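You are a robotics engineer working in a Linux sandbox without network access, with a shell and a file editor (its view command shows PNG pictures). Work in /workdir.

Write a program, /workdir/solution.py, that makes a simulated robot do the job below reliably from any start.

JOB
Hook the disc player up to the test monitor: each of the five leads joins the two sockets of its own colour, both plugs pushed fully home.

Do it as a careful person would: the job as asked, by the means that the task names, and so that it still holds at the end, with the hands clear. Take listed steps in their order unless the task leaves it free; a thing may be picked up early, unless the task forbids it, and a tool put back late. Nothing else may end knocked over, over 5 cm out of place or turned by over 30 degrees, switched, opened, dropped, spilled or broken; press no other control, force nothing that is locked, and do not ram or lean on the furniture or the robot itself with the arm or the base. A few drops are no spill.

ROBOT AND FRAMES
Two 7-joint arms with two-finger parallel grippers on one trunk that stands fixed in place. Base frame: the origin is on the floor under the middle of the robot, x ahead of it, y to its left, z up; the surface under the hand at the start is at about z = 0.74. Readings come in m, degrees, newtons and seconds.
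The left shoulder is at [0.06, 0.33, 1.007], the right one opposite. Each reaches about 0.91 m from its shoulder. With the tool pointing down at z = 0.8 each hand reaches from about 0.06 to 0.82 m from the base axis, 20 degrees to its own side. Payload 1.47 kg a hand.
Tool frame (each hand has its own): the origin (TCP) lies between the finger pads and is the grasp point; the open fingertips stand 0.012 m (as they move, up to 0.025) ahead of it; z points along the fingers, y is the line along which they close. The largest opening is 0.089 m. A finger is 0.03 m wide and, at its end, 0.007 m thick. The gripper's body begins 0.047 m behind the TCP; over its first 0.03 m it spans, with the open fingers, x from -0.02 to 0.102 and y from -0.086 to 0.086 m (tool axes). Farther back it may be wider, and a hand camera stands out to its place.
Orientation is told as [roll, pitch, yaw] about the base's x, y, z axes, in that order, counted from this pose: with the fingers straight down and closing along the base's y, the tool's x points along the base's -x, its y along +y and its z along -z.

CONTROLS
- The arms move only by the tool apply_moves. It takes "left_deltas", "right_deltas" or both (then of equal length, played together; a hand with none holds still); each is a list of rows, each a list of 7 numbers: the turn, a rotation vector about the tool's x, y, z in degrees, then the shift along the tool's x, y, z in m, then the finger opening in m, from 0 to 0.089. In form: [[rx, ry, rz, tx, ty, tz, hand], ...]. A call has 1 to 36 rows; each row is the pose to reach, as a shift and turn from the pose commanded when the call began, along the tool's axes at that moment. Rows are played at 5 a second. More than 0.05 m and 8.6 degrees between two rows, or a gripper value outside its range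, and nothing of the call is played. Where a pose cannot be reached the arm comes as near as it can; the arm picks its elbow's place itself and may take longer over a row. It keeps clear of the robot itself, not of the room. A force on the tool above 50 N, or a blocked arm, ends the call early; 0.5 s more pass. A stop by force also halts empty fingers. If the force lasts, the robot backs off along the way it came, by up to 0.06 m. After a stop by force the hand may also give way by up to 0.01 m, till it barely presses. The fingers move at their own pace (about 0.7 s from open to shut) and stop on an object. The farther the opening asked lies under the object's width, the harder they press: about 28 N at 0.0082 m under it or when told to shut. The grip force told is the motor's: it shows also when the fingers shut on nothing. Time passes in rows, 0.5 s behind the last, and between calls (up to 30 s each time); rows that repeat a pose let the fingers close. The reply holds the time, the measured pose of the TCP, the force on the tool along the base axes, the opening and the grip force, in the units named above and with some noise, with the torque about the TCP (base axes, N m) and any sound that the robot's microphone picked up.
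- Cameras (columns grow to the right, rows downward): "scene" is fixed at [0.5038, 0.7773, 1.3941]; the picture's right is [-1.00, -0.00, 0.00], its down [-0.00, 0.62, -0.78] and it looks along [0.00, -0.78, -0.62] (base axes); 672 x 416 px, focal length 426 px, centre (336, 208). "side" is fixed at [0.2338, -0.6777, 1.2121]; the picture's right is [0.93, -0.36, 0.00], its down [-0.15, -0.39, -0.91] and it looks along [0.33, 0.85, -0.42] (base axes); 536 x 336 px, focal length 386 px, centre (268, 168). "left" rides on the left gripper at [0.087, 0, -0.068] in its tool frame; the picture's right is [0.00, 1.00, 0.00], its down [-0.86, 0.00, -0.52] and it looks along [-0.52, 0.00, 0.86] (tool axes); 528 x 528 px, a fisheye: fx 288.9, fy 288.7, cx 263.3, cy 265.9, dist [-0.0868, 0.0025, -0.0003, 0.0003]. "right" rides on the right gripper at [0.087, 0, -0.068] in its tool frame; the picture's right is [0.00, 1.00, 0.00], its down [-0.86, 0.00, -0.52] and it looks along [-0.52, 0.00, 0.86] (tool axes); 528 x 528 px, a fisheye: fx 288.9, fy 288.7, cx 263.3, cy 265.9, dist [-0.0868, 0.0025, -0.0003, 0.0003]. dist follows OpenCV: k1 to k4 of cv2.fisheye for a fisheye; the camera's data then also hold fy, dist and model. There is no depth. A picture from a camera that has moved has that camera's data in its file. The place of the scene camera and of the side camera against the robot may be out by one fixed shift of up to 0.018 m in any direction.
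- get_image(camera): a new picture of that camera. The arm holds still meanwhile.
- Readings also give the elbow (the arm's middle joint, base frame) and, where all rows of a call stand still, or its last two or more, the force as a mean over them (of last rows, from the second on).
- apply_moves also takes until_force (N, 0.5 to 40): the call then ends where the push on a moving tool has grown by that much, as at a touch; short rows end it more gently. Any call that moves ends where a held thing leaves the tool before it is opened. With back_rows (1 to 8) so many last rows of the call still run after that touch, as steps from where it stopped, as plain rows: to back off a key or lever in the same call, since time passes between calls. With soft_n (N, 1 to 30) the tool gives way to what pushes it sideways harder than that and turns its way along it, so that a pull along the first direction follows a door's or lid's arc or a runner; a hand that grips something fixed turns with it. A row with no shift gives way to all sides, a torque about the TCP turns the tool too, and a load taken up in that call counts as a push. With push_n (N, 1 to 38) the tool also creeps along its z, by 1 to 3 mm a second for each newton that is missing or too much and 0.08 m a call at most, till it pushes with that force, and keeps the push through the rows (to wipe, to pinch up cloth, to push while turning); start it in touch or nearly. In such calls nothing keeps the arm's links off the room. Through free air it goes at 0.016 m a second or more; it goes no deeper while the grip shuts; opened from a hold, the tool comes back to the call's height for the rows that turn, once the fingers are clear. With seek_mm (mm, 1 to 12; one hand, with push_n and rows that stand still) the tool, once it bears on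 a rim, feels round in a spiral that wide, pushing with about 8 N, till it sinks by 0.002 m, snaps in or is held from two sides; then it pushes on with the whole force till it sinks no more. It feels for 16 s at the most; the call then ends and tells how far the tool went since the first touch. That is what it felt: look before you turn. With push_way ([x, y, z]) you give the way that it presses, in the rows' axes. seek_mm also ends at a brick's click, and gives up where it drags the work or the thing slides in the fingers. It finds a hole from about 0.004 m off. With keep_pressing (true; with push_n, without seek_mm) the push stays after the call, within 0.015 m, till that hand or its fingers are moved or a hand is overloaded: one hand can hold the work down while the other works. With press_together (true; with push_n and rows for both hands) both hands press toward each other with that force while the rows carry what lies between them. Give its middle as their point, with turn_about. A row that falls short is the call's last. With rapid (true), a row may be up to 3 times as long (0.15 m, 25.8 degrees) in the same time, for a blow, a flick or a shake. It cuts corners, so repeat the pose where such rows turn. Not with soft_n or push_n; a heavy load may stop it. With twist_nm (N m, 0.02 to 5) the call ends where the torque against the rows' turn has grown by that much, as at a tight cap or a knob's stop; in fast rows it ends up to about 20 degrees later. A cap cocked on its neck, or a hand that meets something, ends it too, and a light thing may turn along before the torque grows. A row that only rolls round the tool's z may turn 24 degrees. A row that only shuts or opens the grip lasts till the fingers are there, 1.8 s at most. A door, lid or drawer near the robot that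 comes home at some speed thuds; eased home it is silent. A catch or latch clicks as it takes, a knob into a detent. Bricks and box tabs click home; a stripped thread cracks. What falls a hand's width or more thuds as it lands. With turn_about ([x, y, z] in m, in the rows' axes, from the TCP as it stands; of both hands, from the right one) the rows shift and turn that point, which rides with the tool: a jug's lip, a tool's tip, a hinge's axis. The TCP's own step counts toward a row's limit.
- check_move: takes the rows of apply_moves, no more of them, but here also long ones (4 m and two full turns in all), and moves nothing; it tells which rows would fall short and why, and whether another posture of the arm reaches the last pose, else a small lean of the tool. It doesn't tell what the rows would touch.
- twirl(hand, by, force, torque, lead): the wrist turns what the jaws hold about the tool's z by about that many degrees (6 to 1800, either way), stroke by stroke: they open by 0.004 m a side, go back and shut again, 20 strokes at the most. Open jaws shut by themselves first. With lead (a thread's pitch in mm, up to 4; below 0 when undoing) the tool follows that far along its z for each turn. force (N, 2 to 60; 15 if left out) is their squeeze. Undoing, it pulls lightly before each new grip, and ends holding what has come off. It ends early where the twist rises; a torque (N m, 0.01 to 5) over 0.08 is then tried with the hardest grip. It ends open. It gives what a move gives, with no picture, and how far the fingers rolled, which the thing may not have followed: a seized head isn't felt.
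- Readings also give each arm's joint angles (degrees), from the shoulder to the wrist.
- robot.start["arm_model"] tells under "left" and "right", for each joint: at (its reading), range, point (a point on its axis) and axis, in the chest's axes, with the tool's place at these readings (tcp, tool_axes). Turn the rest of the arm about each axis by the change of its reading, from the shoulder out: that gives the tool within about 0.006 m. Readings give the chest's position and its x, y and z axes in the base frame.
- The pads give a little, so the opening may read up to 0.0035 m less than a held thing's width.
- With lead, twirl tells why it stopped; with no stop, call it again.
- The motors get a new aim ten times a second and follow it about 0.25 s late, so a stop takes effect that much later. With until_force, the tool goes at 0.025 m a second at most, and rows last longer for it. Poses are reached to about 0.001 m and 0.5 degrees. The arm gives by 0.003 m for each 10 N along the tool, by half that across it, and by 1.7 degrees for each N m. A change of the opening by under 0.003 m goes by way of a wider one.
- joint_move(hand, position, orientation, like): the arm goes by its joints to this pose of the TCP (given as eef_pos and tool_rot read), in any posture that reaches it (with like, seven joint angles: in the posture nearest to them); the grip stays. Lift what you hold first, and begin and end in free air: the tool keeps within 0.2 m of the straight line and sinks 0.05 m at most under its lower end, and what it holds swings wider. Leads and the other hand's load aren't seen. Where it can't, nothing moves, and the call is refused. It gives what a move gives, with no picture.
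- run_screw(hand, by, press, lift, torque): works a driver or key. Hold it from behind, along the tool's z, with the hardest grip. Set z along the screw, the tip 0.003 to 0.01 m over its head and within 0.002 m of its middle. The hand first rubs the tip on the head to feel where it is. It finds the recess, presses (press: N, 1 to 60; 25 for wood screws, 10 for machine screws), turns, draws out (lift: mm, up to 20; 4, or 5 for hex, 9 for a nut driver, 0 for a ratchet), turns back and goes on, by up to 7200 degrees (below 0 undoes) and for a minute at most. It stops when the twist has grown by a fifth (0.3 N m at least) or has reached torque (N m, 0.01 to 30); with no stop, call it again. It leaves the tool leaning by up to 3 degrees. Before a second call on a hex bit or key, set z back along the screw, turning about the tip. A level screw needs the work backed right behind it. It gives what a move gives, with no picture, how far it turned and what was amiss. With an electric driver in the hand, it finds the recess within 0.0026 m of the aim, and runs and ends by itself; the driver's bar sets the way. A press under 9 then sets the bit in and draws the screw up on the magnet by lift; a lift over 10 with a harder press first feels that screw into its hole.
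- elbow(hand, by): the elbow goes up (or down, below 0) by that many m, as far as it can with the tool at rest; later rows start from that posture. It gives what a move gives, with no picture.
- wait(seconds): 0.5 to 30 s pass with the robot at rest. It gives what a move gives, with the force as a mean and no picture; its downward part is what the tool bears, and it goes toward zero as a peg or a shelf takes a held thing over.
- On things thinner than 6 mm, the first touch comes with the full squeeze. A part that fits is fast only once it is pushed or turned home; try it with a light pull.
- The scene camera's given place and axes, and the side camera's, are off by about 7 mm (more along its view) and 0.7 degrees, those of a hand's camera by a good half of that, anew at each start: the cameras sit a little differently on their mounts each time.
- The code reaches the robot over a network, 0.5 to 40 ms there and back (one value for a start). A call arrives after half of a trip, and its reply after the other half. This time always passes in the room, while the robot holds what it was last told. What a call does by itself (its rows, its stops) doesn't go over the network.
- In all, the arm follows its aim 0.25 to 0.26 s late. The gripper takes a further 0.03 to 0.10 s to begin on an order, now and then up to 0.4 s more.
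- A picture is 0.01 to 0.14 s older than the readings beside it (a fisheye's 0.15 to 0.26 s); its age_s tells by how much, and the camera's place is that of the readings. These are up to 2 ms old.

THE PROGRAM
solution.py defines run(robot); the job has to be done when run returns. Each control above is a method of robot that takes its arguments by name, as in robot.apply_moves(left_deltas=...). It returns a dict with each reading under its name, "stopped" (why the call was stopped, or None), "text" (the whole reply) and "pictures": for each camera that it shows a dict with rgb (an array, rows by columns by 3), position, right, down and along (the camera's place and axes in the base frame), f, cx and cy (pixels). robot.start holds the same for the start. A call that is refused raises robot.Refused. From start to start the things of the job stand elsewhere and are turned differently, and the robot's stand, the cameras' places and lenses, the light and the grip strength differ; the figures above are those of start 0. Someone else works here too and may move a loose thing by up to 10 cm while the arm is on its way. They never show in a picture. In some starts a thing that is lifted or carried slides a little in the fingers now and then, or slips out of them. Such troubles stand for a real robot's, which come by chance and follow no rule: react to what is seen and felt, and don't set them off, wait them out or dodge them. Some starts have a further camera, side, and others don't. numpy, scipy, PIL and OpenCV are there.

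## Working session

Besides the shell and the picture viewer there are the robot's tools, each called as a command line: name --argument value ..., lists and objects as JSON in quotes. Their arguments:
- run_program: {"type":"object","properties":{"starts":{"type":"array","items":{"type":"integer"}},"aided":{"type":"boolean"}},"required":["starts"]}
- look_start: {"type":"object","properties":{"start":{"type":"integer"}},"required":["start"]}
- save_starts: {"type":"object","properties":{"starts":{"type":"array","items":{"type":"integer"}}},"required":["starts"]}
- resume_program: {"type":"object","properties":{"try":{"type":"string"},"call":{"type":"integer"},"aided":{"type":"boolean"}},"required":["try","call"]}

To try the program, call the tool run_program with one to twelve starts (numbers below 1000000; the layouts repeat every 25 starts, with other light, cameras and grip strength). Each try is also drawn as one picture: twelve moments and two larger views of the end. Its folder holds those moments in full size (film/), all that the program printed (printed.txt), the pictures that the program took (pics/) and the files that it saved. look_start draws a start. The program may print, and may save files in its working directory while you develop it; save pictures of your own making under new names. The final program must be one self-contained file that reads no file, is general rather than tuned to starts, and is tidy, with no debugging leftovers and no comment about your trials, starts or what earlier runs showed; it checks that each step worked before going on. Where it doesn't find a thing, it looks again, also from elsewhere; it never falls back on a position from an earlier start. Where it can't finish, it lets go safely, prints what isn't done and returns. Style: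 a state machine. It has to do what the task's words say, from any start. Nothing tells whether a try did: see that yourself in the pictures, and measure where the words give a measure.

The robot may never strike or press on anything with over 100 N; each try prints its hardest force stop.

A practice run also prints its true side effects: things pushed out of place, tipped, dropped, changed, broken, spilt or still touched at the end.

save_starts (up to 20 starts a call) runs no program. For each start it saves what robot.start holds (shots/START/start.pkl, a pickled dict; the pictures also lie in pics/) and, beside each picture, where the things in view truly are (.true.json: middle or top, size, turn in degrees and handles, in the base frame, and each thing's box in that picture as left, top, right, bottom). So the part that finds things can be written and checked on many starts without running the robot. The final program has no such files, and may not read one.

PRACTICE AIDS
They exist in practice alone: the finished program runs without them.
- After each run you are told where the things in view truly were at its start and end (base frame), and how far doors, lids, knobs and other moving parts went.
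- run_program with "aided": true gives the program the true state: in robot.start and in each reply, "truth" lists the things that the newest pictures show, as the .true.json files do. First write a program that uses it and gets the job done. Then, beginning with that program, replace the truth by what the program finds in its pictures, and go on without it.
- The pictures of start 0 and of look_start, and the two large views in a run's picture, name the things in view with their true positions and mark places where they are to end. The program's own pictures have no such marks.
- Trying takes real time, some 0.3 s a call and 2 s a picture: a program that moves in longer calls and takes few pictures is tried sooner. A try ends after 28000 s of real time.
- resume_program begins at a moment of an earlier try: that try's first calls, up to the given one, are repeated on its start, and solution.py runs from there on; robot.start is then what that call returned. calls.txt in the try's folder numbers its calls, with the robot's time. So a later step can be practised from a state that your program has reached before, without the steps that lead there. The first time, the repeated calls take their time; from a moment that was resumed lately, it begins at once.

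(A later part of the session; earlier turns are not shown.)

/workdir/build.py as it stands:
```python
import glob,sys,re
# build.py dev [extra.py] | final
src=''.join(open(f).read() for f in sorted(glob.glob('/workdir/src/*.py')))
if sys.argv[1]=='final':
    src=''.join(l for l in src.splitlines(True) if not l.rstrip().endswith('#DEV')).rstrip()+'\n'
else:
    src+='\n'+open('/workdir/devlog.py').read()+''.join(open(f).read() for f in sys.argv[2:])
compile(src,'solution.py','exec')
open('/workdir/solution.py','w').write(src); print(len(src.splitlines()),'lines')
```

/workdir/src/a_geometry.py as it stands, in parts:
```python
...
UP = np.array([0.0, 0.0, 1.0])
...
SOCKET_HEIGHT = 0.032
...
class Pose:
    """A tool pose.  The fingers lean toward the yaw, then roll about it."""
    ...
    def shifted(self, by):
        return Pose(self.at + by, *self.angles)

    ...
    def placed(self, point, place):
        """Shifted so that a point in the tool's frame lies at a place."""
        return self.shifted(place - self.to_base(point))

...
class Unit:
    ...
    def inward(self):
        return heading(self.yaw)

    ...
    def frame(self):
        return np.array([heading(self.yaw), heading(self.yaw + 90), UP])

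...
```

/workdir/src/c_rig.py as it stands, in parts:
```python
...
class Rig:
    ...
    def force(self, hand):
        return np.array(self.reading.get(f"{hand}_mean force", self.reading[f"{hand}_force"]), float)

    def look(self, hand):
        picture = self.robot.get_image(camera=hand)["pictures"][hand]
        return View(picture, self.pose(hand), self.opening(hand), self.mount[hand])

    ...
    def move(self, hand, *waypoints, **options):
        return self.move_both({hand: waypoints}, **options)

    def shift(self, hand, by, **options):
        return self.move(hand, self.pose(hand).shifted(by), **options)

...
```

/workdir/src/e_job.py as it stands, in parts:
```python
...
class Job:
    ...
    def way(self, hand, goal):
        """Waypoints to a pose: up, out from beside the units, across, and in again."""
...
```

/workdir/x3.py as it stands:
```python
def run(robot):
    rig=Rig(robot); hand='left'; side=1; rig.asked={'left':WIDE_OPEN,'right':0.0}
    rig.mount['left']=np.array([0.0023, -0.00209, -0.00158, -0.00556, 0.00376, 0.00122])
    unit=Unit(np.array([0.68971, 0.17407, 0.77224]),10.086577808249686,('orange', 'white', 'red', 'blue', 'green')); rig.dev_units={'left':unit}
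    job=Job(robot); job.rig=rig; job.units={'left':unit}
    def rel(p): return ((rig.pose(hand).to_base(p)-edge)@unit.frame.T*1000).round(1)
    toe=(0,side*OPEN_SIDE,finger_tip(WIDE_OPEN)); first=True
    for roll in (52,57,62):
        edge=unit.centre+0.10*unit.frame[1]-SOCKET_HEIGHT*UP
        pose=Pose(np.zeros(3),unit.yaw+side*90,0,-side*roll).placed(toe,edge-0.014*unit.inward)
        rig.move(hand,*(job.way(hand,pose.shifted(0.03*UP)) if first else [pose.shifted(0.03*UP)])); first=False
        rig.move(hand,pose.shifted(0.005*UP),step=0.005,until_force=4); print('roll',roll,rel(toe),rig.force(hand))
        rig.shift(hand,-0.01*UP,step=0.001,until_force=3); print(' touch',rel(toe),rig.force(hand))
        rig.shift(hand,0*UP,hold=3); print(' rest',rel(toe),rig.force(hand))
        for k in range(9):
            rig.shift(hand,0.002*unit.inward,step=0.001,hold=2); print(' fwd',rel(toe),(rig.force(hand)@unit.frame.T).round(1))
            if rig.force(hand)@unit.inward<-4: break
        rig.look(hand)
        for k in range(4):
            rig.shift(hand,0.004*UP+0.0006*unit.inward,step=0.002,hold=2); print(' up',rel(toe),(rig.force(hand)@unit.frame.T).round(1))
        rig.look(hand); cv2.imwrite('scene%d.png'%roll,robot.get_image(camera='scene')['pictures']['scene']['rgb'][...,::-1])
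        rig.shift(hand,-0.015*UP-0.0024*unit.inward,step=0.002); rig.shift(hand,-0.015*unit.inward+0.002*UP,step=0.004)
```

View /workdir/v/a.png

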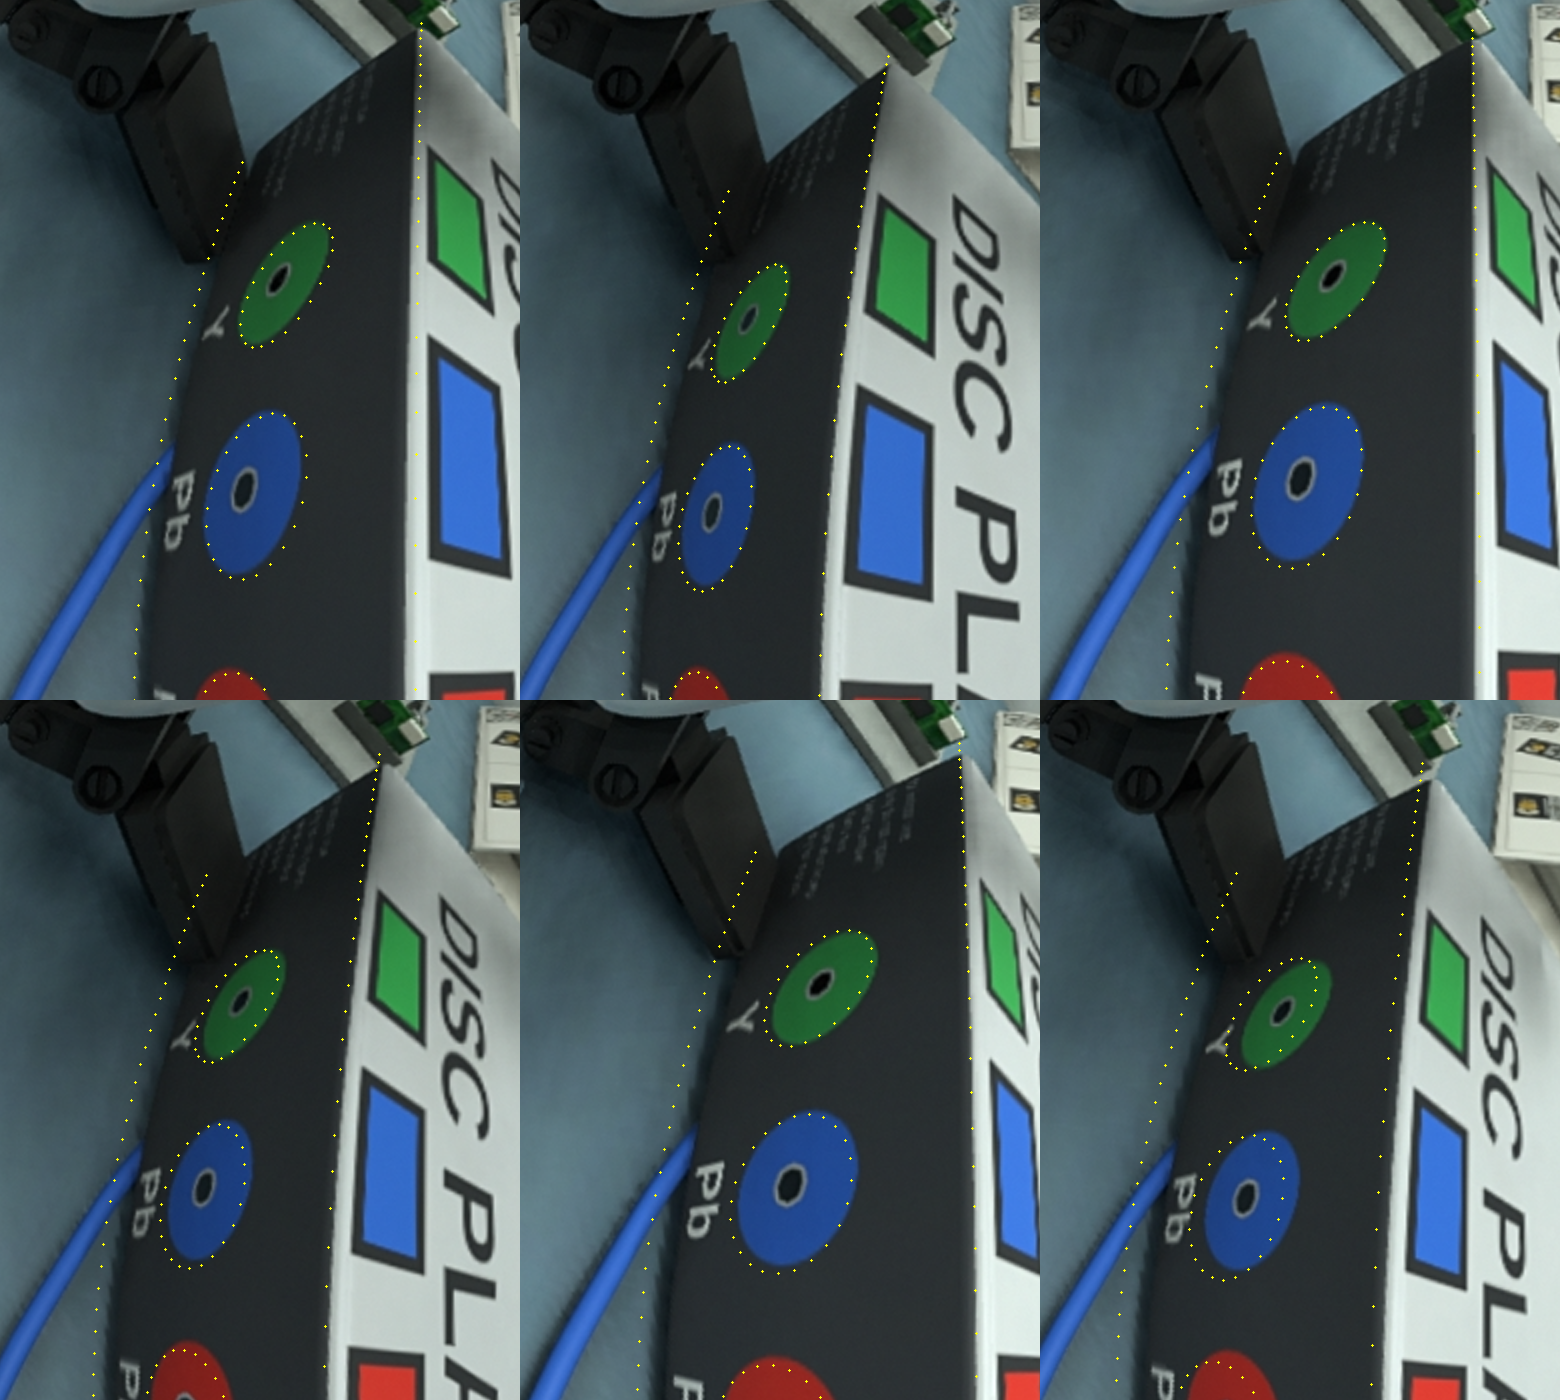

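```bash
cd /workdir && python3 - <<'EOF'
s=open('x3.py').read(); i=s.index('    for roll in')
s=s[:i]+'''    def state():
        t=[(t['centre'],t['tilt'],t['yaw']) for t in robot.get_image(camera='scene')['truth'] if t['name']=='disc player']
        return rel(toe),(rig.force(hand)@unit.frame.T).round(1),t
    for roll,z,push in ((42,0,4),(35,0,4),(28,0,5),(35,0.036,8)):
        edge=unit.centre+0.035*unit.frame[1]-SOCKET_HEIGHT*UP+(0.0 if z else 0.04)*unit.frame[1]-(0.018 if z else 0)*unit.frame[1]
        pose=Pose(np.zeros(3),unit.yaw+side*90,0,-side*roll).placed(toe,edge-0.013*unit.inward+z*UP)
        rig.move(hand,*(job.way(hand,pose.shifted(0.03*UP)) if first else [pose.shifted(0.03*UP)])); first=False
        rig.move(hand,pose.shifted(0.005*UP),step=0.005,until_force=4); print('roll',roll,rel(toe),rig.force(hand))
        if not z:
            rig.shift(hand,-0.01*UP,step=0.001,until_force=3); rig.shift(hand,-0.0007*UP,hold=3); print(' rest',rel(toe),rig.force(hand))
        for k in range(9):
            rig.shift(hand,0.002*unit.inward,step=0.001,hold=2)
            if rig.force(hand)@unit.inward<-3.5: break
        print(' fwd',*state()); way=(unit.inward@rig.pose(hand).axes).tolist()
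        for k in range(3):
            rig.shift(hand,0.005*UP,step=0.001,hold=2,push_n=push,push_way=way); print(' up',*state())
        rig.look(hand)
        rig.shift(hand,-0.013*UP-0.002*unit.inward,step=0.002); rig.shift(hand,-0.015*unit.inward+0.002*UP,step=0.004)
'''
open('x3.py','w').write(s)
EOF
python3 build.py dev x3.py
```

```text
1650 lines
```

resume_program --try "012_start24" --call 29 --aided true

```text
start 24: the program ran to its end; ended at 125 s after 73 calls; force stops 0; side effects: hk blue lead is still touched; picture: runs/014_start24/film.png
truly, at the start (base frame, m): red phono lead middle [0.457, -0.057, 0.743]; red plug middle [0.429, 0.193, 0.746], turned 18.0 degrees; red plug middle [0.491, -0.306, 0.746], turned 22.0 degrees; white phono lead middle [0.498, 0.081, 0.743]; white plug middle [0.488, 0.333, 0.746], turned 22.0 degrees; white plug middle [0.514, -0.17, 0.746], turned 18.0 degrees; green phono lead middle [0.605, -0.032, 0.743]; green plug middle [0.614, 0.219, 0.746], turned 16.0 degrees; green plug middle [0.602, -0.284, 0.746], turned 11.0 degrees; orange phono lead middle [0.549, -0.021, 0.743]; orange plug middle [0.572, 0.229, 0.746], turned 5.0 degrees; orange plug middle [0.531, -0.272, 0.746], turned 14.0 degrees; blue phono lead middle [0.694, 0.137, 0.743]; blue plug middle [0.761, 0.379, 0.746], turned -22.0 degrees; blue plug middle [0.633, -0.107, 0.746], turned 49.0 degrees; blue damper middle [0.503, 0.426, 0.753], turned -90.0 degrees
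truly, at the end (base frame, m): red phono lead middle [0.457, -0.057, 0.743]; red plug middle [0.429, 0.193, 0.746], turned 18.0 degrees; red plug middle [0.491, -0.306, 0.746], turned 22.0 degrees; white phono lead middle [0.498, 0.081, 0.743]; white plug middle [0.488, 0.333, 0.746], turned 22.0 degrees; white plug middle [0.514, -0.17, 0.746], turned 18.0 degrees; green phono lead middle [0.605, -0.032, 0.743]; green plug middle [0.614, 0.219, 0.746], turned 16.0 degrees; green plug middle [0.602, -0.284, 0.746], turned 11.0 degrees; orange phono lead middle [0.549, -0.021, 0.743]; orange plug middle [0.572, 0.229, 0.746], turned 5.0 degrees; orange plug middle [0.531, -0.272, 0.746], turned 14.0 degrees; blue phono lead middle [0.646, 0.087, 0.756]; blue plug middle [0.7, 0.331, 0.747], turned 3.0 degrees; blue plug middle [0.571, -0.155, 0.774], turned 154.0 degrees; disc player middle [0.778, 0.189, 0.769], turned -80.0 degrees
roll 42 [-12.4   0.5   5.7] [ 0.  -0.5  0. ]
 rest [-13.2   0.3  -1.9] [-1.38  0.47  2.21]
 fwd [-5.7  0.9 -2.1] [-5.9  1.7  3.4] [([0.772, 0.19, 0.769], 0, -80.0)]
 up [-5.5  0.8 -1.5] [-4.4  1.6 -3.2] [([0.772, 0.19, 0.769], 0, -80.0)]
 up [-5.5  0.   4.4] [-4.4  0.6 -2.8] [([0.772, 0.19, 0.769], 0, -80.0)]
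 up [-5.4 -0.4 10.6] [-4.1  0.3 -2.1] [([0.772, 0.19, 0.769], 0, -80.0)]
roll 35 [-13.4   0.8   4.6] [ 0.5 -0.6 -0.4]
 rest [-12.8   1.    2. ] [-0.25 -0.25  1.64]
 fwd [-5.9  0.8  2.4] [-5.1  0.8  5.6] [([0.772, 0.19, 0.769], 0, -80.0)]
 up [-5.9  0.5  3.3] [-0.3 -0.6 -0.3] [([0.772, 0.19, 0.769], 0, -80.0)]
 up [-5.9  0.7  5. ] [-4.7  0.3 -3.4] [([0.772, 0.19, 0.769], 0, -80.0)]
 up [-5.5  0.9 11.9] [-4.3  0.8 -2.4] [([0.772, 0.19, 0.769], 0, -80.0)]
roll 28 [-12.3   1.4  12.6] [-2.4 -1.2  2.5]
 rest [-12.4   1.   12. ] [-1.21 -0.34  1.95]
 fwd [-5.8  1.8 11.9] [-9.7  1.3  4.2] [([0.773, 0.19, 0.769], 0, -80.0)]
 up [-5.8  1.4 13.5] [-5.   0.1 -1.9] [([0.773, 0.19, 0.769], 0, -80.0)]
 up [-5.8  2.  18.9] [-5.8  0.8 -2.8] [([0.773, 0.19, 0.77], 0, -80.0)]
 up [-5.3  1.7 23.2] [-4.8  0.  -3.4] [([0.773, 0.19, 0.769], 0, -80.0)]
roll 35 [-10.7   1.6  39.9] [-0.2  0.1  0.3]
 fwd [-5.2  1.8 40.5] [-6.   0.8  2.1] [([0.773, 0.19, 0.769], 0, -80.0)]
 up [-5.2  1.8 40.6] [-6.8  0.7 -3.4] [([0.773, 0.19, 0.769], 0, -80.0)]
 up [-2.6  0.9 45.2] [-5.7 -0.7 -3.7] [([0.776, 0.19, 0.769], 0, -80.0)]
 up [-1.7  0.8 49.2] [-7.1 -0.2 -4.6] [([0.777, 0.19, 0.77], 0, -80.0)]
```

```bash
cd /workdir && cat t11.py; python3 t11.py 012 | cut -c1-200; python3 t18.py 012_start3:13 012_start24:13
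```

```text
from dev import *
import re
for d in sorted(glob.glob('runs/'+sys.argv[1]+'*')):
    if not d[-1].isdigit(): continue
    L=open(d+'/log.txt').read().split('\n'); print(d,[l for l in L if l.startswith('units')])
    for i,l in enumerate(L):
        if 'VIEW' in l: n=int(l.split()[2])
        if l.startswith('STEP'): col=l.split()[1]
        if l.startswith('refined'):
            at=np.array(re.search(r'\[(.*?)\]',l).group(1).split(),float); v0=lv(f'{d}/v{n:03d}.pkl')
        if l.startswith('STATE CARRY') and 'w0.01' in L[i-1] and not L[i-2].startswith('BACK'):
            m=re.findall(r'\[(.*?)\]',L[i-1]); p=np.array(eval(m[0])); r=Rotation.from_euler('xyz',eval(m[1]),degrees=True).as_matrix()@TOOL_DOWN
            g=Pose.from_axes(p,r); mid=g.to_tool(at)*[1,0,1]; w=L[i-1].split('w')[-1][:6]
        if l.startswith('STATE INSERT'):
            v=lv(f'{d}/v{n:03d}.pkl'); pl=[t for t in v.truth if t['name']==col+' plug']
            res=[]
            for k in L[i+1:]:
                if k.startswith('STATE'): break
                if k.startswith('pushed'): res.append(np.array(k.split('[')[1].strip('] ').split(),float).round(1).tolist())
            if not pl: print(n,'no truth'); continue
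            t=min(pl,key=lambda t:norm(np.array(t['centre'])-v.tool.at))
            t0=min([t for t in v0.truth if t['name']==col+' plug'],key=lambda t:norm(np.array(t['centre'])-at))
            e=(np.array(t['centre'])-v.tool.to_base(mid))*1000
            print('%3d'%n,v.hand[0],col[:3],'w',w,'roll %3.0f'%v.tool.roll,'err',e.round(1),'tilt',t['tilt'],'| pick err',((np.array(t0['centre'])-at)*1000).round(1),t0['tilt'],res[0] if len(res)==1 else ('MISS',[r[0] for r in res]))
runs/012_start18 ['units [(array([0.692 , 0.303 , 0.7723]), -3.3, False), (array([0.6883, 0.0172, 0.7723]), -0.8, True)]']
 25 l blu w 0.0124 roll   0 err [2.2 0.5 0.1] tilt 90 | pick err [-0.4  1.6  0.4] 90 [6.5, -0.2, -0.0]
 32 r gre w 0.0125 roll  10 err [ 3.7 -0.6 -0.1] tilt 90 | pick err [-0.7 -3.  -0.6] 90 ('MISS', [-2.2, 6.2])
 37 r ora w 0.0130 roll  10 err [ 2.3 -0.2  0.3] tilt 90 | pick err [-0.6 -1.7  0.4] 90 ('MISS', [-0.9, 7.2])
 42 r blu w 0.0127 roll   0 err [ 2.5 -0.1 -0.3] tilt 90 | pick err [-0.5 -2.9  0.4] 90 ('MISS', [-2.1, -2.1, 5.8])
 50 r red w 0.0129 roll  -0 err [ 2.6 -0.4 -0.3] tilt 90 | pick err [-0.7 -2.4  0.4] 90 ('MISS', [-2.1, 5.6])
 55 l red w 0.0129 roll  -0 err [ 1.8 -0.6 -0.7] tilt 90 | pick err [-0.6  2.5  0.4] 90 [5.6, 0.0, -0.3]
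 60 l ora w 0.0123 roll   0 err [ 0.5  0.5 -0.5] tilt 90 | pick err [-0.7  0.9  0.4] 88 [7.0, -0.2, -0.1]
 65 l gre w 0.0127 roll  -0 err [ 1.2 -0.4 -0.2] tilt 90 | pick err [ 0.1  2.2 -0.6] 90 [6.3, -0.1, -0.3]
 70 r whi w 0.0131 roll  10 err [ 2.  -0.1  0.1] tilt 90 | pick err [-0.7 -2.1  0.4] 90 ('MISS', [-1.3, -1.1, 6.6])
 75 l whi w 0.0128 roll   0 err [ 1.1  0.  -0.2] tilt 90 | pick err [-0.1  1.8  0.4] 90 [6.0, -0.1, -0.5]
runs/012_start21 ['units [(array([0.6975, 0.1861, 0.7717]), 3.4, False), (array([ 0.7079, -0.0911,  0.7717]), -2.6, True)]']
 21 r gre w 0.0130 roll  -0 err [ 0.8 -0.2  0.1] tilt 90 | pick err [ 0.7 -1.7  1. ] 90 [8.4, -0.5, -0.1]
 26 l gre w 0.0128 roll  -0 err [ 1.   0.4 -0. ] tilt 90 | pick err [-0.3  0.6  1. ] 90 [8.4, -0.3, -0.1]
 31 l ora w 0.0129 roll   0 err [-0.6 -0.1  0.9] tilt 90 | pick err [-0.3 -0.5  1. ] 90 ('MISS', [3.2, 10.1])
 36 l blu w 0.0128 roll   0 err [0.3 0.1 0.7] tilt 90 | pick err [-0.5  0.8  1. ] 90 [8.9, -0.4, -0.3]
 41 r blu w 0.0127 roll  -0 err [2.4 0.1 0.3] tilt 90 | pick err [ 1.3 -1.1  1. ] 90 [7.7, -0.7, -0.4]
 46 r ora w 0.0128 roll   0 err [0.3 0.  0.5] tilt 91 | pick err [ 1.  -0.1  1. ] 90 [8.9, -0.6, -0.2]
 51 r whi w 0.0128 roll  10 err [-0.1 -0.2  1. ] tilt 90 | pick err [1.3 0.3 1. ] 90 [8.9, 0.2, -0.1]
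 56 l whi w 0.0128 roll   0 err [-0.9 -0.5  1. ] tilt 90 | pick err [ 0.3 -0.5  1. ] 90 [9.1, -0.4, -0.1]
 61 r red w 0.0129 roll   0 err [ 1.3  0.5 -0.2] tilt 90 | pick err [ 1.5 -1.4  0. ] 90 [8.1, -0.3, -0.1]
 66 l red w 0.0130 roll   0 err [ 0.7 -0.   0.7] tilt 90 | pick err [-0.3  0.1  1. ] 90 [8.6, -0.4, -0.1]
runs/012_start24 ['units [(array([0.6894, 0.1747, 0.7722]), 10.2, False), (array([ 0.7044, -0.0985,  0.7722]), 3.1, True)]']
 77 r gre w 0.0127 roll   0 err [3.  0.2 0.5] tilt 87 | pick err [-0.9 -2.9  0.5] 90 ('MISS', [-1.7, 4.7])
 89 r blu w 0.0129 roll   0 err [ 1.9 -0.3  0.6] tilt 90 | pick err [-1.2 -2.8  0.5] 90 [5.6, -0.2, -0.5]
134 r ora w 0.0126 roll  -0 err [ 1.5  0.4 -0.4] tilt 90 | pick err [-1.4 -1.9  0.5] 90 [6.4, -0.3, 0.0]
139 l ora w 0.0127 roll   0 err [2.  0.3 0.3] tilt 90 | pick err [-0.3  2.4  0.5] 90 [6.3, 1.1, -0.7]
144 l whi w 0.0129 roll   0 err [1.  0.2 0.1] tilt 90 | pick err [-0.5  1.4  0.5] 90 [6.8, 0.9, -0.1]
149 r whi w 0.0127 roll   0 err [0.9 0.2 0.6] tilt 90 | pick err [-0.4 -0.3  0.5] 90 [7.6, -0.3, -0.4]
runs/012_start3 ['units [(array([0.6883, 0.2604, 0.7725]), -2.7, False), (array([ 0.6961, -0.0289,  0.7725]), -3.3, True)]']
 15 r ora w 0.0128 roll   0 err [ 0.8  0.3 -0.1] tilt 89 | pick err [ 1.1 -0.6  0.2] 88 [8.2, -0.2, 0.2]
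 24 r blu w 0.0127 roll  -0 err [1.  0.  0.1] tilt 91 | pick err [ 1.5 -1.6 -0.8] 90 [7.5, -0.4, -0.6]
 33 r gre w 0.0130 roll  10 err [ 1.  -0.  -0.5] tilt 90 | pick err [ 1.2 -1.6 -0.8] 90 ('MISS', [0.0, 7.6])
 42 r whi w 0.0127 roll  10 err [-0.8 -0.2 -0.5] tilt 90 | pick err [ 0.6  0.3 -0.8] 90 [8.5, -0.4, -0.3]
 51 l blu w 0.0126 roll  -0 err [ 1.6 -0.3 -0.1] tilt 90 | pick err [1.  0.9 0.2] 90 [7.4, -0.0, 0.2]
 60 l whi w 0.0128 roll   0 err [-0.  -0.3 -0.3] tilt 90 | pick err [-0.4 -0.7  0.2] 90 [8.4, -0.2, -0.5]
 69 l gre w 0.0130 roll   1 err [ 1.1 -0.5 -0.4] tilt 90 | pick err [0.2 1.2 0.2] 90 ('MISS', [-1.4, -0.4, 9.1])
 78 r red w 0.0128 roll   0 err [ 1.1 -0.2 -0.5] tilt 90 | pick err [ 1.3 -0.7 -0.8] 90 [7.9, -0.3, -0.4]
 86 l red w 0.0130 roll   0 err [ 0.  -0.1 -0. ] tilt 90 | pick err [-0.6  0.   0.2] 90 [7.9, -0.4, -0.1]
runs/012_start36 ['units [(array([0.709 , 0.3506, 0.7722]), -1.8, False), (array([0.6855, 0.0754, 0.7722]), -4.1, True)]']
 14 r blu w 0.0127 roll  10 err [ 1.4 -0.3  0.8] tilt 89 | pick err [ 0.5 -1.1  0.5] 89 [7.8, -0.2, 0.0]
 22 l ora w 0.0129 roll   0 err [-0.3  0.4 -0.1] tilt 90 | pick err [ 0.3 -0.6 -0.5] 90 [8.7, -0.7, 0.1]
 27 r ora w 0.0126 roll  10 err [ 0.2 -0.4  0.3] tilt 90 | pick err [ 1.1 -0.3  0.5] 90 [8.1, 0.2, -0.1]
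 32 r red w 0.0123 roll  10 err [ 0.8 -0.1  0.5] tilt 90 | pick err [ 1.2 -0.8  0.5] 90 [8.0, -0.1, -0.3]
 37 r whi w 0.0124 roll  15 err [-0.   0.3  0.3] tilt 92 | pick err [0.7 0.5 0.5] 90 [8.5, -0.0, -1.7]
 42 l red w 0.0117 roll  -0 err [ 1.1  0.4 -0.3] tilt 90 | pick err [ 0.9  0.3 -0.5] 90 [7.5, -0.8, 0.1]
 50 l whi w 0.0127 roll  -0 err [ 0.4  0.1 -0.1] tilt 90 | pick err [0.7 0.1 0.5] 90 [9.3, -1.1, -0.4]
 55 l blu w 0.0127 roll   0 err [ 1.8 -0.5  0.2] tilt 90 | pick err [1.  1.2 0.5] 90 [7.7, -0.6, 0.1]
 60 r gre w 0.0128 roll  15 err [ 0.7 -0.5 -0.4] tilt 90 | pick err [ 0.7 -0.3 -0.5] 90 [7.8, 0.1, 0.1]
 65 l gre w 0.0128 roll   0 err [1.1 0.2 0.4] tilt 90 | pick err [1.3 0.3 0.5] 90 [8.2, -0.8, -0.3]
runs/012_start39 ['units [(array([0.6809, 0.2424, 0.7716]), 2.4, False), (array([ 0.6818, -0.0299,  0.7716]), -3.0, True)]']
 18 r blu w 0.0128 roll   0 err [-0.4  0.3  7.2] tilt 100 | pick err [-2.5  0.8  7.1] 98 ('MISS', [0.2, 0.1, 0.0])
 22 l ora w 0.0131 roll  -0 err [0.5 0.1 0.2] tilt 90 | pick err [-0.6  1.6  1.1] 90 [6.7, 0.3, -0.1]
 27 r gre w 0.0132 roll  -0 err [ 4.  -0.3 -0.4] tilt 89 | pick err [-0.6 -2.8  1.1] 90 ('MISS', [3.0, 4.3])
 32 r blu w 0.0128 roll   0 err [ 2.6 -0.7  0.6] tilt 91 | pick err [ 1.  -2.2  1.1] 91 [6.4, -0.6, -0.9]
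 37 r ora w 0.0130 roll   0 err [1.3 0.6 1. ] tilt 90 | pick err [-1.2 -2.1  1.1] 90 ('MISS', [-1.2, 8.8])
 42 r whi w 0.0126 roll  10 err [ 0.2 -0.1  0.7] tilt 90 | pick err [-0.9 -0.7  1.1] 90 [6.9, -0.8, -0.1]
 47 l whi w 0.0125 roll  -0 err [-0.   0.2  0.5] tilt 90 | pick err [-0.5  1.1  1.1] 90 [7.4, 0.4, -0.3]
 52 r red w 0.0127 roll  -0 err [1.6 0.1 0.8] tilt 90 | pick err [-0.6 -2.5  0.1] 90 ('MISS', [-2.1, -1.5, 6.5])
 57 l gre w 0.0129 roll  -0 err [2.  0.2 0.4] tilt 105 | pick err [-0.2  2.5  1.1] 90 ('MISS', [-1.2, 7.4])
 61 l blu w 0.0129 roll  -0 err [2.  0.4 1. ] tilt 92 | pick err [-0.5  2.6  1.1] 90 [5.4, 0.5, -1.6]
 66 l gre w 0.0127 roll   0 err [-0.7 -0.2  4.9] tilt 105 | pick err [-1.4  0.3  5.1] 105 ('MISS', [0.9, 1.4, 9.8])
 71 l gre w 0.0129 roll  -0 err [-1.5 -0.1  5.2] tilt 106 | pick err [-0.8  0.8  5.1] 107 ('MISS', [1.0, 1.2, 1.2])
 78 l gre w 0.0128 roll   0 err [3.5 0.1 1.1] tilt 91 | pick err [-1.2  2.8  1.1] 90 [4.5, 0.6, -1.0]
 83 l red w 0.0129 roll   0 err [ 2.4 -0.1  0.2] tilt 90 | pick err [-0.5  1.5  1.1] 90 [5.5, 0.2, -0.4]
012_start3:13 2.7 0.8 olCH or br! bl! gr! gl!! wr wl! rr!! rl!! => ('orange', 'right', '', '')Traceback (most recent call last):
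  File "/workdir/t18.py", line 13, in <module>
    print(a,'%.1f %.1f'%(t1-t,time.time()-t1),' '.join(e.colour[0]+e.hand[0]+'?'*(e.plug is None)+'C'*bool(pl.cornered(e))+'H'*(not pl.plug_in(e))+'!'*pl.would_cover(e) for e in sorted(pl.ends,key=pl.rank)),'=>',s and (s.colour,s.hand,'cable'*s.by_cable,'UNDER'*s.under_unit))
                                                                                                                                                                                                                                                              ~~~~~~~^~~~~~~~~~~~~
TypeError: can't multiply sequence by non-int of type 'numpy.bool'
```

```bash
cd /workdir && awk '/#212 /,/#227 /' runs/012_start3/log.txt | cut -c1-190; echo; awk '/#247 /,/#255 /' runs/012_start39/log.txt | cut -c1-170
```

```text
   #212 VIEW 69 left real 846
unit [0.6892 0.2586 0.7725] -2.8826 by [ 0.0009 -0.0016  0.    ]
STATE INSERT
   #213 t=392.2 apply  l n4 [0.5993, 0.3331, 0.8413] [1.9, -0.3, 4.0] F[-0.4, 0.5, -0.3] w0.0130 ['left hand out of reach, approached as far as the arm can: row 2 (row 2: joint 1, 3, 7 at it
   #214 t=393.6 apply {'until_force': 8} l n14 [0.6094, 0.3338, 0.8312] [2.5, -0.4, 3.7] F[0.1, -0.2, -0.4] w0.0130 ['left hand out of reach, approached as far as the arm can: row 4 (row 4: 
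   #215 t=397.2 apply  l n15 [0.6486, 0.3223, 0.7934] [2.5, -0.4, 3.7] F[-0.7, 0.7, 0.0] w0.0130 
   #216 t=398.1 apply  l n2 [0.6529, 0.3223, 0.7916] [2.5, -0.5, 3.7] F[-1.2, 0.6, -1.0] w0.0130 
aimed [-6.726   0.4787 -0.4795]
   #217 t=400.6 apply {'until_force': 7} l n18 [0.6583, 0.3221, 0.7908] [2.6, -0.2, 3.9] F[-2.0, 0.1, 1.1] w0.0130 ["stopped in row 9 (left hand): the force on the tool changed by as much as
pushed [-1.4454  0.687  -1.4507]
   #218 t=402.5 apply {'until_force': 10} l n13 [0.6593, 0.3224, 0.7916] [2.6, -0.4, 3.9] F[0.0, 1.6, 0.1] w0.0130 ["stopped in row 7 (left hand): the force on the tool changed by as much as
pushed [-0.3936  1.045  -0.5356]
   #219 t=425.7 apply {'push_n': 7, 'push_way': [-0.9929771201858356, -0.11829615782280384, 0.0015677473671001903], 'seek_mm': 5} l n3 [0.6693, 0.326, 0.7934] [2.1, 0.7, 3.8] F[-4.72, -1.73,
NOTE sought [9.0612 4.8699 0.6271]
pushed [9.0612 4.8699 0.6271]
   #220 t=427.2 apply  l n5 [0.6735, 0.329, 0.7938] [2.4, 0.6, 4.3] F[-3.3, 1.8, -7.2] w0.0130 
   #221 t=428.8 apply  l n5 [0.678, 0.3304, 0.7934] [2.5, 0.7, 4.4] F[-3.5, 2.9, -8.2] w0.0130 
   #222 t=430.3 apply  l n5 [0.6815, 0.33, 0.7945] [2.5, 0.7, 4.4] F[-3.8, 2.9, -6.4] w0.0130 
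   #223 t=431.9 apply  l n5 [0.6845, 0.3295, 0.7936] [2.5, 0.8, 4.4] F[-5.9, 3.7, -6.2] w0.0130 
   #224 t=432.6 apply  l n1 [0.6844, 0.3295, 0.7942] [2.4, 0.6, 4.3] F[-1.9, 2.7, -7.6] w0.0130 
   #225 t=434.0 apply  l n4 [0.6831, 0.3283, 0.7949] [2.4, 0.4, 4.3] F[-1.66, 2.54, -7.51] w0.0130 
NOTE no snap [-1.66  2.54 -7.51]
BACK OUT insert+12
   #226 t=434.9 apply  l n5 [0.6751, 0.3233, 0.7959] [1.9, 0.2, 3.6] F[3.1, -3.0, -8.9] w0.0130 ['left hand out of reach, approached as far as the arm can: row 2 (row 2: joint 1, 3, 7 at its
STATE LAY_DOWN
   #227 t=436.2 apply {'until_force': 5} l n12 [0.6693, 0.3277, 0.7938] [2.0, 0.6, 6.6] F[-4.4, 3.9, -5.7] w0.0130 ["stopped in row 2 (left hand): the force on the tool changed by as much as

   #247 t=463.1 apply {'until_force': 7} l n17 [0.6442, 0.3069, 0.7888] [0.3, 0.5, 2.7] F[-0.3, -0.7, 0.1] w0.0129 ["stopped in row 10 (left hand): the force on the tool 
pushed [-1.2417  0.383  -2.9855]
   #248 t=466.3 apply {'until_force': 10} l n13 [0.6529, 0.3066, 0.788] [0.3, 0.6, 2.7] F[-6.6, 1.7, -1.3] w0.0129 
pushed [ 7.4013 -0.3018 -3.8425]
   #249 t=467.8 apply  l n5 [0.6559, 0.3074, 0.7869] [0.3, 0.7, 2.6] F[-8.5, 0.6, -1.5] w0.0129 
   #250 t=469.3 apply  l n5 [0.6593, 0.3079, 0.7866] [0.3, 0.7, 2.6] F[-8.3, 0.4, -2.5] w0.0129 
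   #251 t=470.9 apply  l n5 [0.6633, 0.3081, 0.787] [0.4, 0.7, 2.7] F[-8.5, 1.7, -0.8] w0.0129 
   #252 t=472.4 apply  l n5 [0.668, 0.3084, 0.7878] [0.3, 0.5, 2.7] F[-6.6, 1.2, -0.8] w0.0129 
   #253 t=473.2 apply  l n1 [0.6679, 0.3082, 0.788] [0.3, 0.5, 2.7] F[-5.6, 1.1, -1.0] w0.0129 
   #254 t=474.5 apply  l n4 [0.6681, 0.3077, 0.7891] [0.3, 0.2, 2.6] F[-2.33, -0.28, -0.52] w0.0129 
NOTE no snap [-2.33 -0.28 -0.52]
BACK OUT insert+12
   #255 t=476.1 apply  l n5 [0.6167, 0.3053, 0.8449] [0.1, 0.3, 2.7] F[0.7, 0.9, 0.2] w0.0129 
```

```bash
cd /workdir && ls && wc -l src/*.py && cat build.py && cat src/a_geometry.py
```

```text
ba0.py
build.py
cam.py
col.py
dev.py
devlog.py
lg.py
lib0.py
lst.py
mont.py
pics
runs
sh.py
shots
solution.py
src
src_v1
start0
t1.py
t10.py
t11.py
t12.py
t13.py
t14.py
t15.py
t16.py
t17.py
t18.py
t19.py
t2.py
t3.py
t4.py
t5.py
t6.py
t7.py
t8.py
t9.py
top.py
v
x1.py
x2.py
x3.py
  183 src/a_geometry.py
  482 src/b_vision.py
   71 src/c_rig.py
  301 src/d_plan.py
  538 src/e_job.py
 1575 total
import glob,sys,re
# build.py dev [extra.py] | final
src=''.join(open(f).read() for f in sorted(glob.glob('/workdir/src/*.py')))
if sys.argv[1]=='final':
    src=''.join(l for l in src.splitlines(True) if not l.rstrip().endswith('#DEV')).rstrip()+'\n'
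else:
    src+='\n'+open('/workdir/devlog.py').read()+''.join(open(f).read() for f in sys.argv[2:])
compile(src,'solution.py','exec')
open('/workdir/solution.py','w').write(src); print(len(src.splitlines()),'lines')
"""Hook a disc player up to a test monitor with five phono leads.

The left hand serves the left unit and the right hand the right one, one plug
at a time.  Everything is found in the pictures of the two hand cameras, which
are first calibrated on the rows of sockets.  Job is the state machine.
Lengths are in metres, angles in degrees, places in the base frame.
"""
from collections import Counter
from dataclasses import dataclass, field
from enum import Enum
from functools import cached_property
from itertools import chain, product

import cv2
import numpy as np
from scipy import ndimage
from scipy.optimize import least_squares, linear_sum_assignment, minimize
from scipy.spatial.transform import Rotation

HANDS = ("left", "right")
SIDE = {"left": 1, "right": -1}
OTHER = {"left": "right", "right": "left"}
COLOURS = ("red", "orange", "green", "blue", "white")
UP = np.array([0.0, 0.0, 1.0])
TOOL_DOWN = np.diag([-1.0, 1.0, -1.0])
BENCH_GUESS = 0.74

# A plug, along its axis from its middle toward the pin: (station, radius).
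BOOT = ((-0.0275, 0.0026), (-0.0155, 0.0041))
BODY = ((-0.0155, 0.0052), (-0.0140, 0.0065), (0.0090, 0.0065), (0.0105, 0.0052))
STUB = ((-0.0360, 0.0020), (-0.0275, 0.0020))
PIN_TIP = 0.0275
PIN_LENGTH = 0.012
PLUG_RADIUS = 0.0063
CABLE_RADIUS = 0.002
CABLE_LENGTH = 0.45

# A unit: its row of sockets, its case, and the screen that the monitor carries.
SOCKET_PITCH = 0.033
SOCKET_HEIGHT = 0.032
DISC_RADIUS = 0.01065
FOOT_HEIGHT = 0.008
CASE = ((0.0, 0.17), (-0.125, 0.125), (-SOCKET_HEIGHT, 0.026))
SCREEN = ((0.10, 0.14), (-0.10, 0.10), (0.026, 0.18))

# The gripper, nearly shut.
FINGER_TIP = 0.0253
FINGERTIPS = (0.0, 0.0, FINGER_TIP)
FINGER_HALF_WIDTH = 0.015
FINGER_THICKNESS = 0.007
WIDE_OPEN = 0.089
OPEN_END, OPEN_SIDE = 0.0101, 0.0519  # the corner of a wide open finger, along z and y


def heading(yaw):
    """The level unit vector at this yaw."""
    return np.array([np.cos(np.radians(yaw)), np.sin(np.radians(yaw)), 0.0])


def yaw_of(vector):
    return float(np.degrees(np.arctan2(vector[1], vector[0])))


def wrap(angle, about=0.0):
    return (angle - about + 180.0) % 360.0 - 180.0 + about


def norm(vector):
    return float(np.linalg.norm(vector))


def corners(box):
    return np.array([[x, y, z] for x in box[0] for y in box[1] for z in box[2]])


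@dataclass
class Pose:
    """A tool pose.  The fingers lean toward the yaw, then roll about it."""
    at: np.ndarray
    yaw: float = 0.0
    lean: float = 0.0
    roll: float = 0.0

    @classmethod
    def from_axes(cls, at, axes, near_yaw=0.0):
        yaw, roll, pitch = Rotation.from_matrix(axes @ TOOL_DOWN).as_euler("ZXY", degrees=True)
        return cls(np.array(at, float), wrap(yaw, near_yaw), -pitch, roll)

    @property
    def axes(self):
        turn = Rotation.from_euler("ZXY", [self.yaw, self.roll, -self.lean], degrees=True)
        return turn.as_matrix() @ TOOL_DOWN

    @property
    def angles(self):
        return np.array([self.yaw, self.lean, self.roll])

    def shifted(self, by):
        return Pose(self.at + by, *self.angles)

    def at_height(self, z):
        return self.shifted((z - self.at[2]) * UP)

    def placed(self, point, place):
        """Shifted so that a point in the tool's frame lies at a place."""
        return self.shifted(place - self.to_base(point))

    def toward(self, other, part):
        return Pose(self.at + part * (other.at - self.at),
                    *(self.angles + part * (other.angles - self.angles)))

    def to_base(self, points):
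        return self.at + np.asarray(points) @ self.axes.T

    def to_tool(self, points):
        return (np.asarray(points) - self.at) @ self.axes


@dataclass
class Unit:
    """The player or the monitor: the middle socket's place and the way in."""
    centre: np.ndarray
    yaw: float
    colours: tuple
    has_screen: bool = False
    plugged: set = field(default_factory=set)

    @property
    def inward(self):
        return heading(self.yaw)

    @property
    def frame(self):
        return np.array([heading(self.yaw), heading(self.yaw + 90), UP])

    @property
    def sockets(self):
        return self.centre + np.outer(np.arange(-2, 3) * SOCKET_PITCH, self.frame[1])

    @property
    def boxes(self):
        return (CASE, SCREEN) if self.has_screen else (CASE,)

    def socket(self, colour):
        return self.sockets[self.colours.index(colour)]

    def seat(self, colour):
        """Where the middle of a plug is when it is home."""
        return self.socket(colour) - (PIN_TIP - PIN_LENGTH) * self.inward

    def distance(self, points):
        """How far the points are from the unit."""
        local = (np.asarray(points) - self.centre) @ self.frame.T
        gaps = [np.linalg.norm(local - np.clip(local, *np.array(box).T), axis=-1) for box in self.boxes]
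        return np.min(gaps, axis=0)


@dataclass
class Plug:
    colour: str
    at: np.ndarray
    yaw: float
    score: float = 1.0

    @property
    def axis(self):
        return heading(self.yaw)


def plug_rings(at, axis, profile):
    """Points on the surface of one part of a plug."""
    across = np.cross(UP, axis) / norm(np.cross(UP, axis))
    angle = np.linspace(0, 2 * np.pi, 16, endpoint=False)
    ring = np.outer(np.cos(angle), across) + np.outer(np.sin(angle), np.cross(axis, across))
    return np.concatenate([at + station * axis + radius * ring for station, radius in profile])


def finger_tip(opening):
    """How far the fingertips stand ahead of the TCP at this opening."""
    return float(np.interp(opening, [0.0, 0.012, 0.025, 0.04, 0.065, WIDE_OPEN],
                           [0.0245, FINGER_TIP, FINGER_TIP, 0.0242, 0.020, 0.0124]))
```

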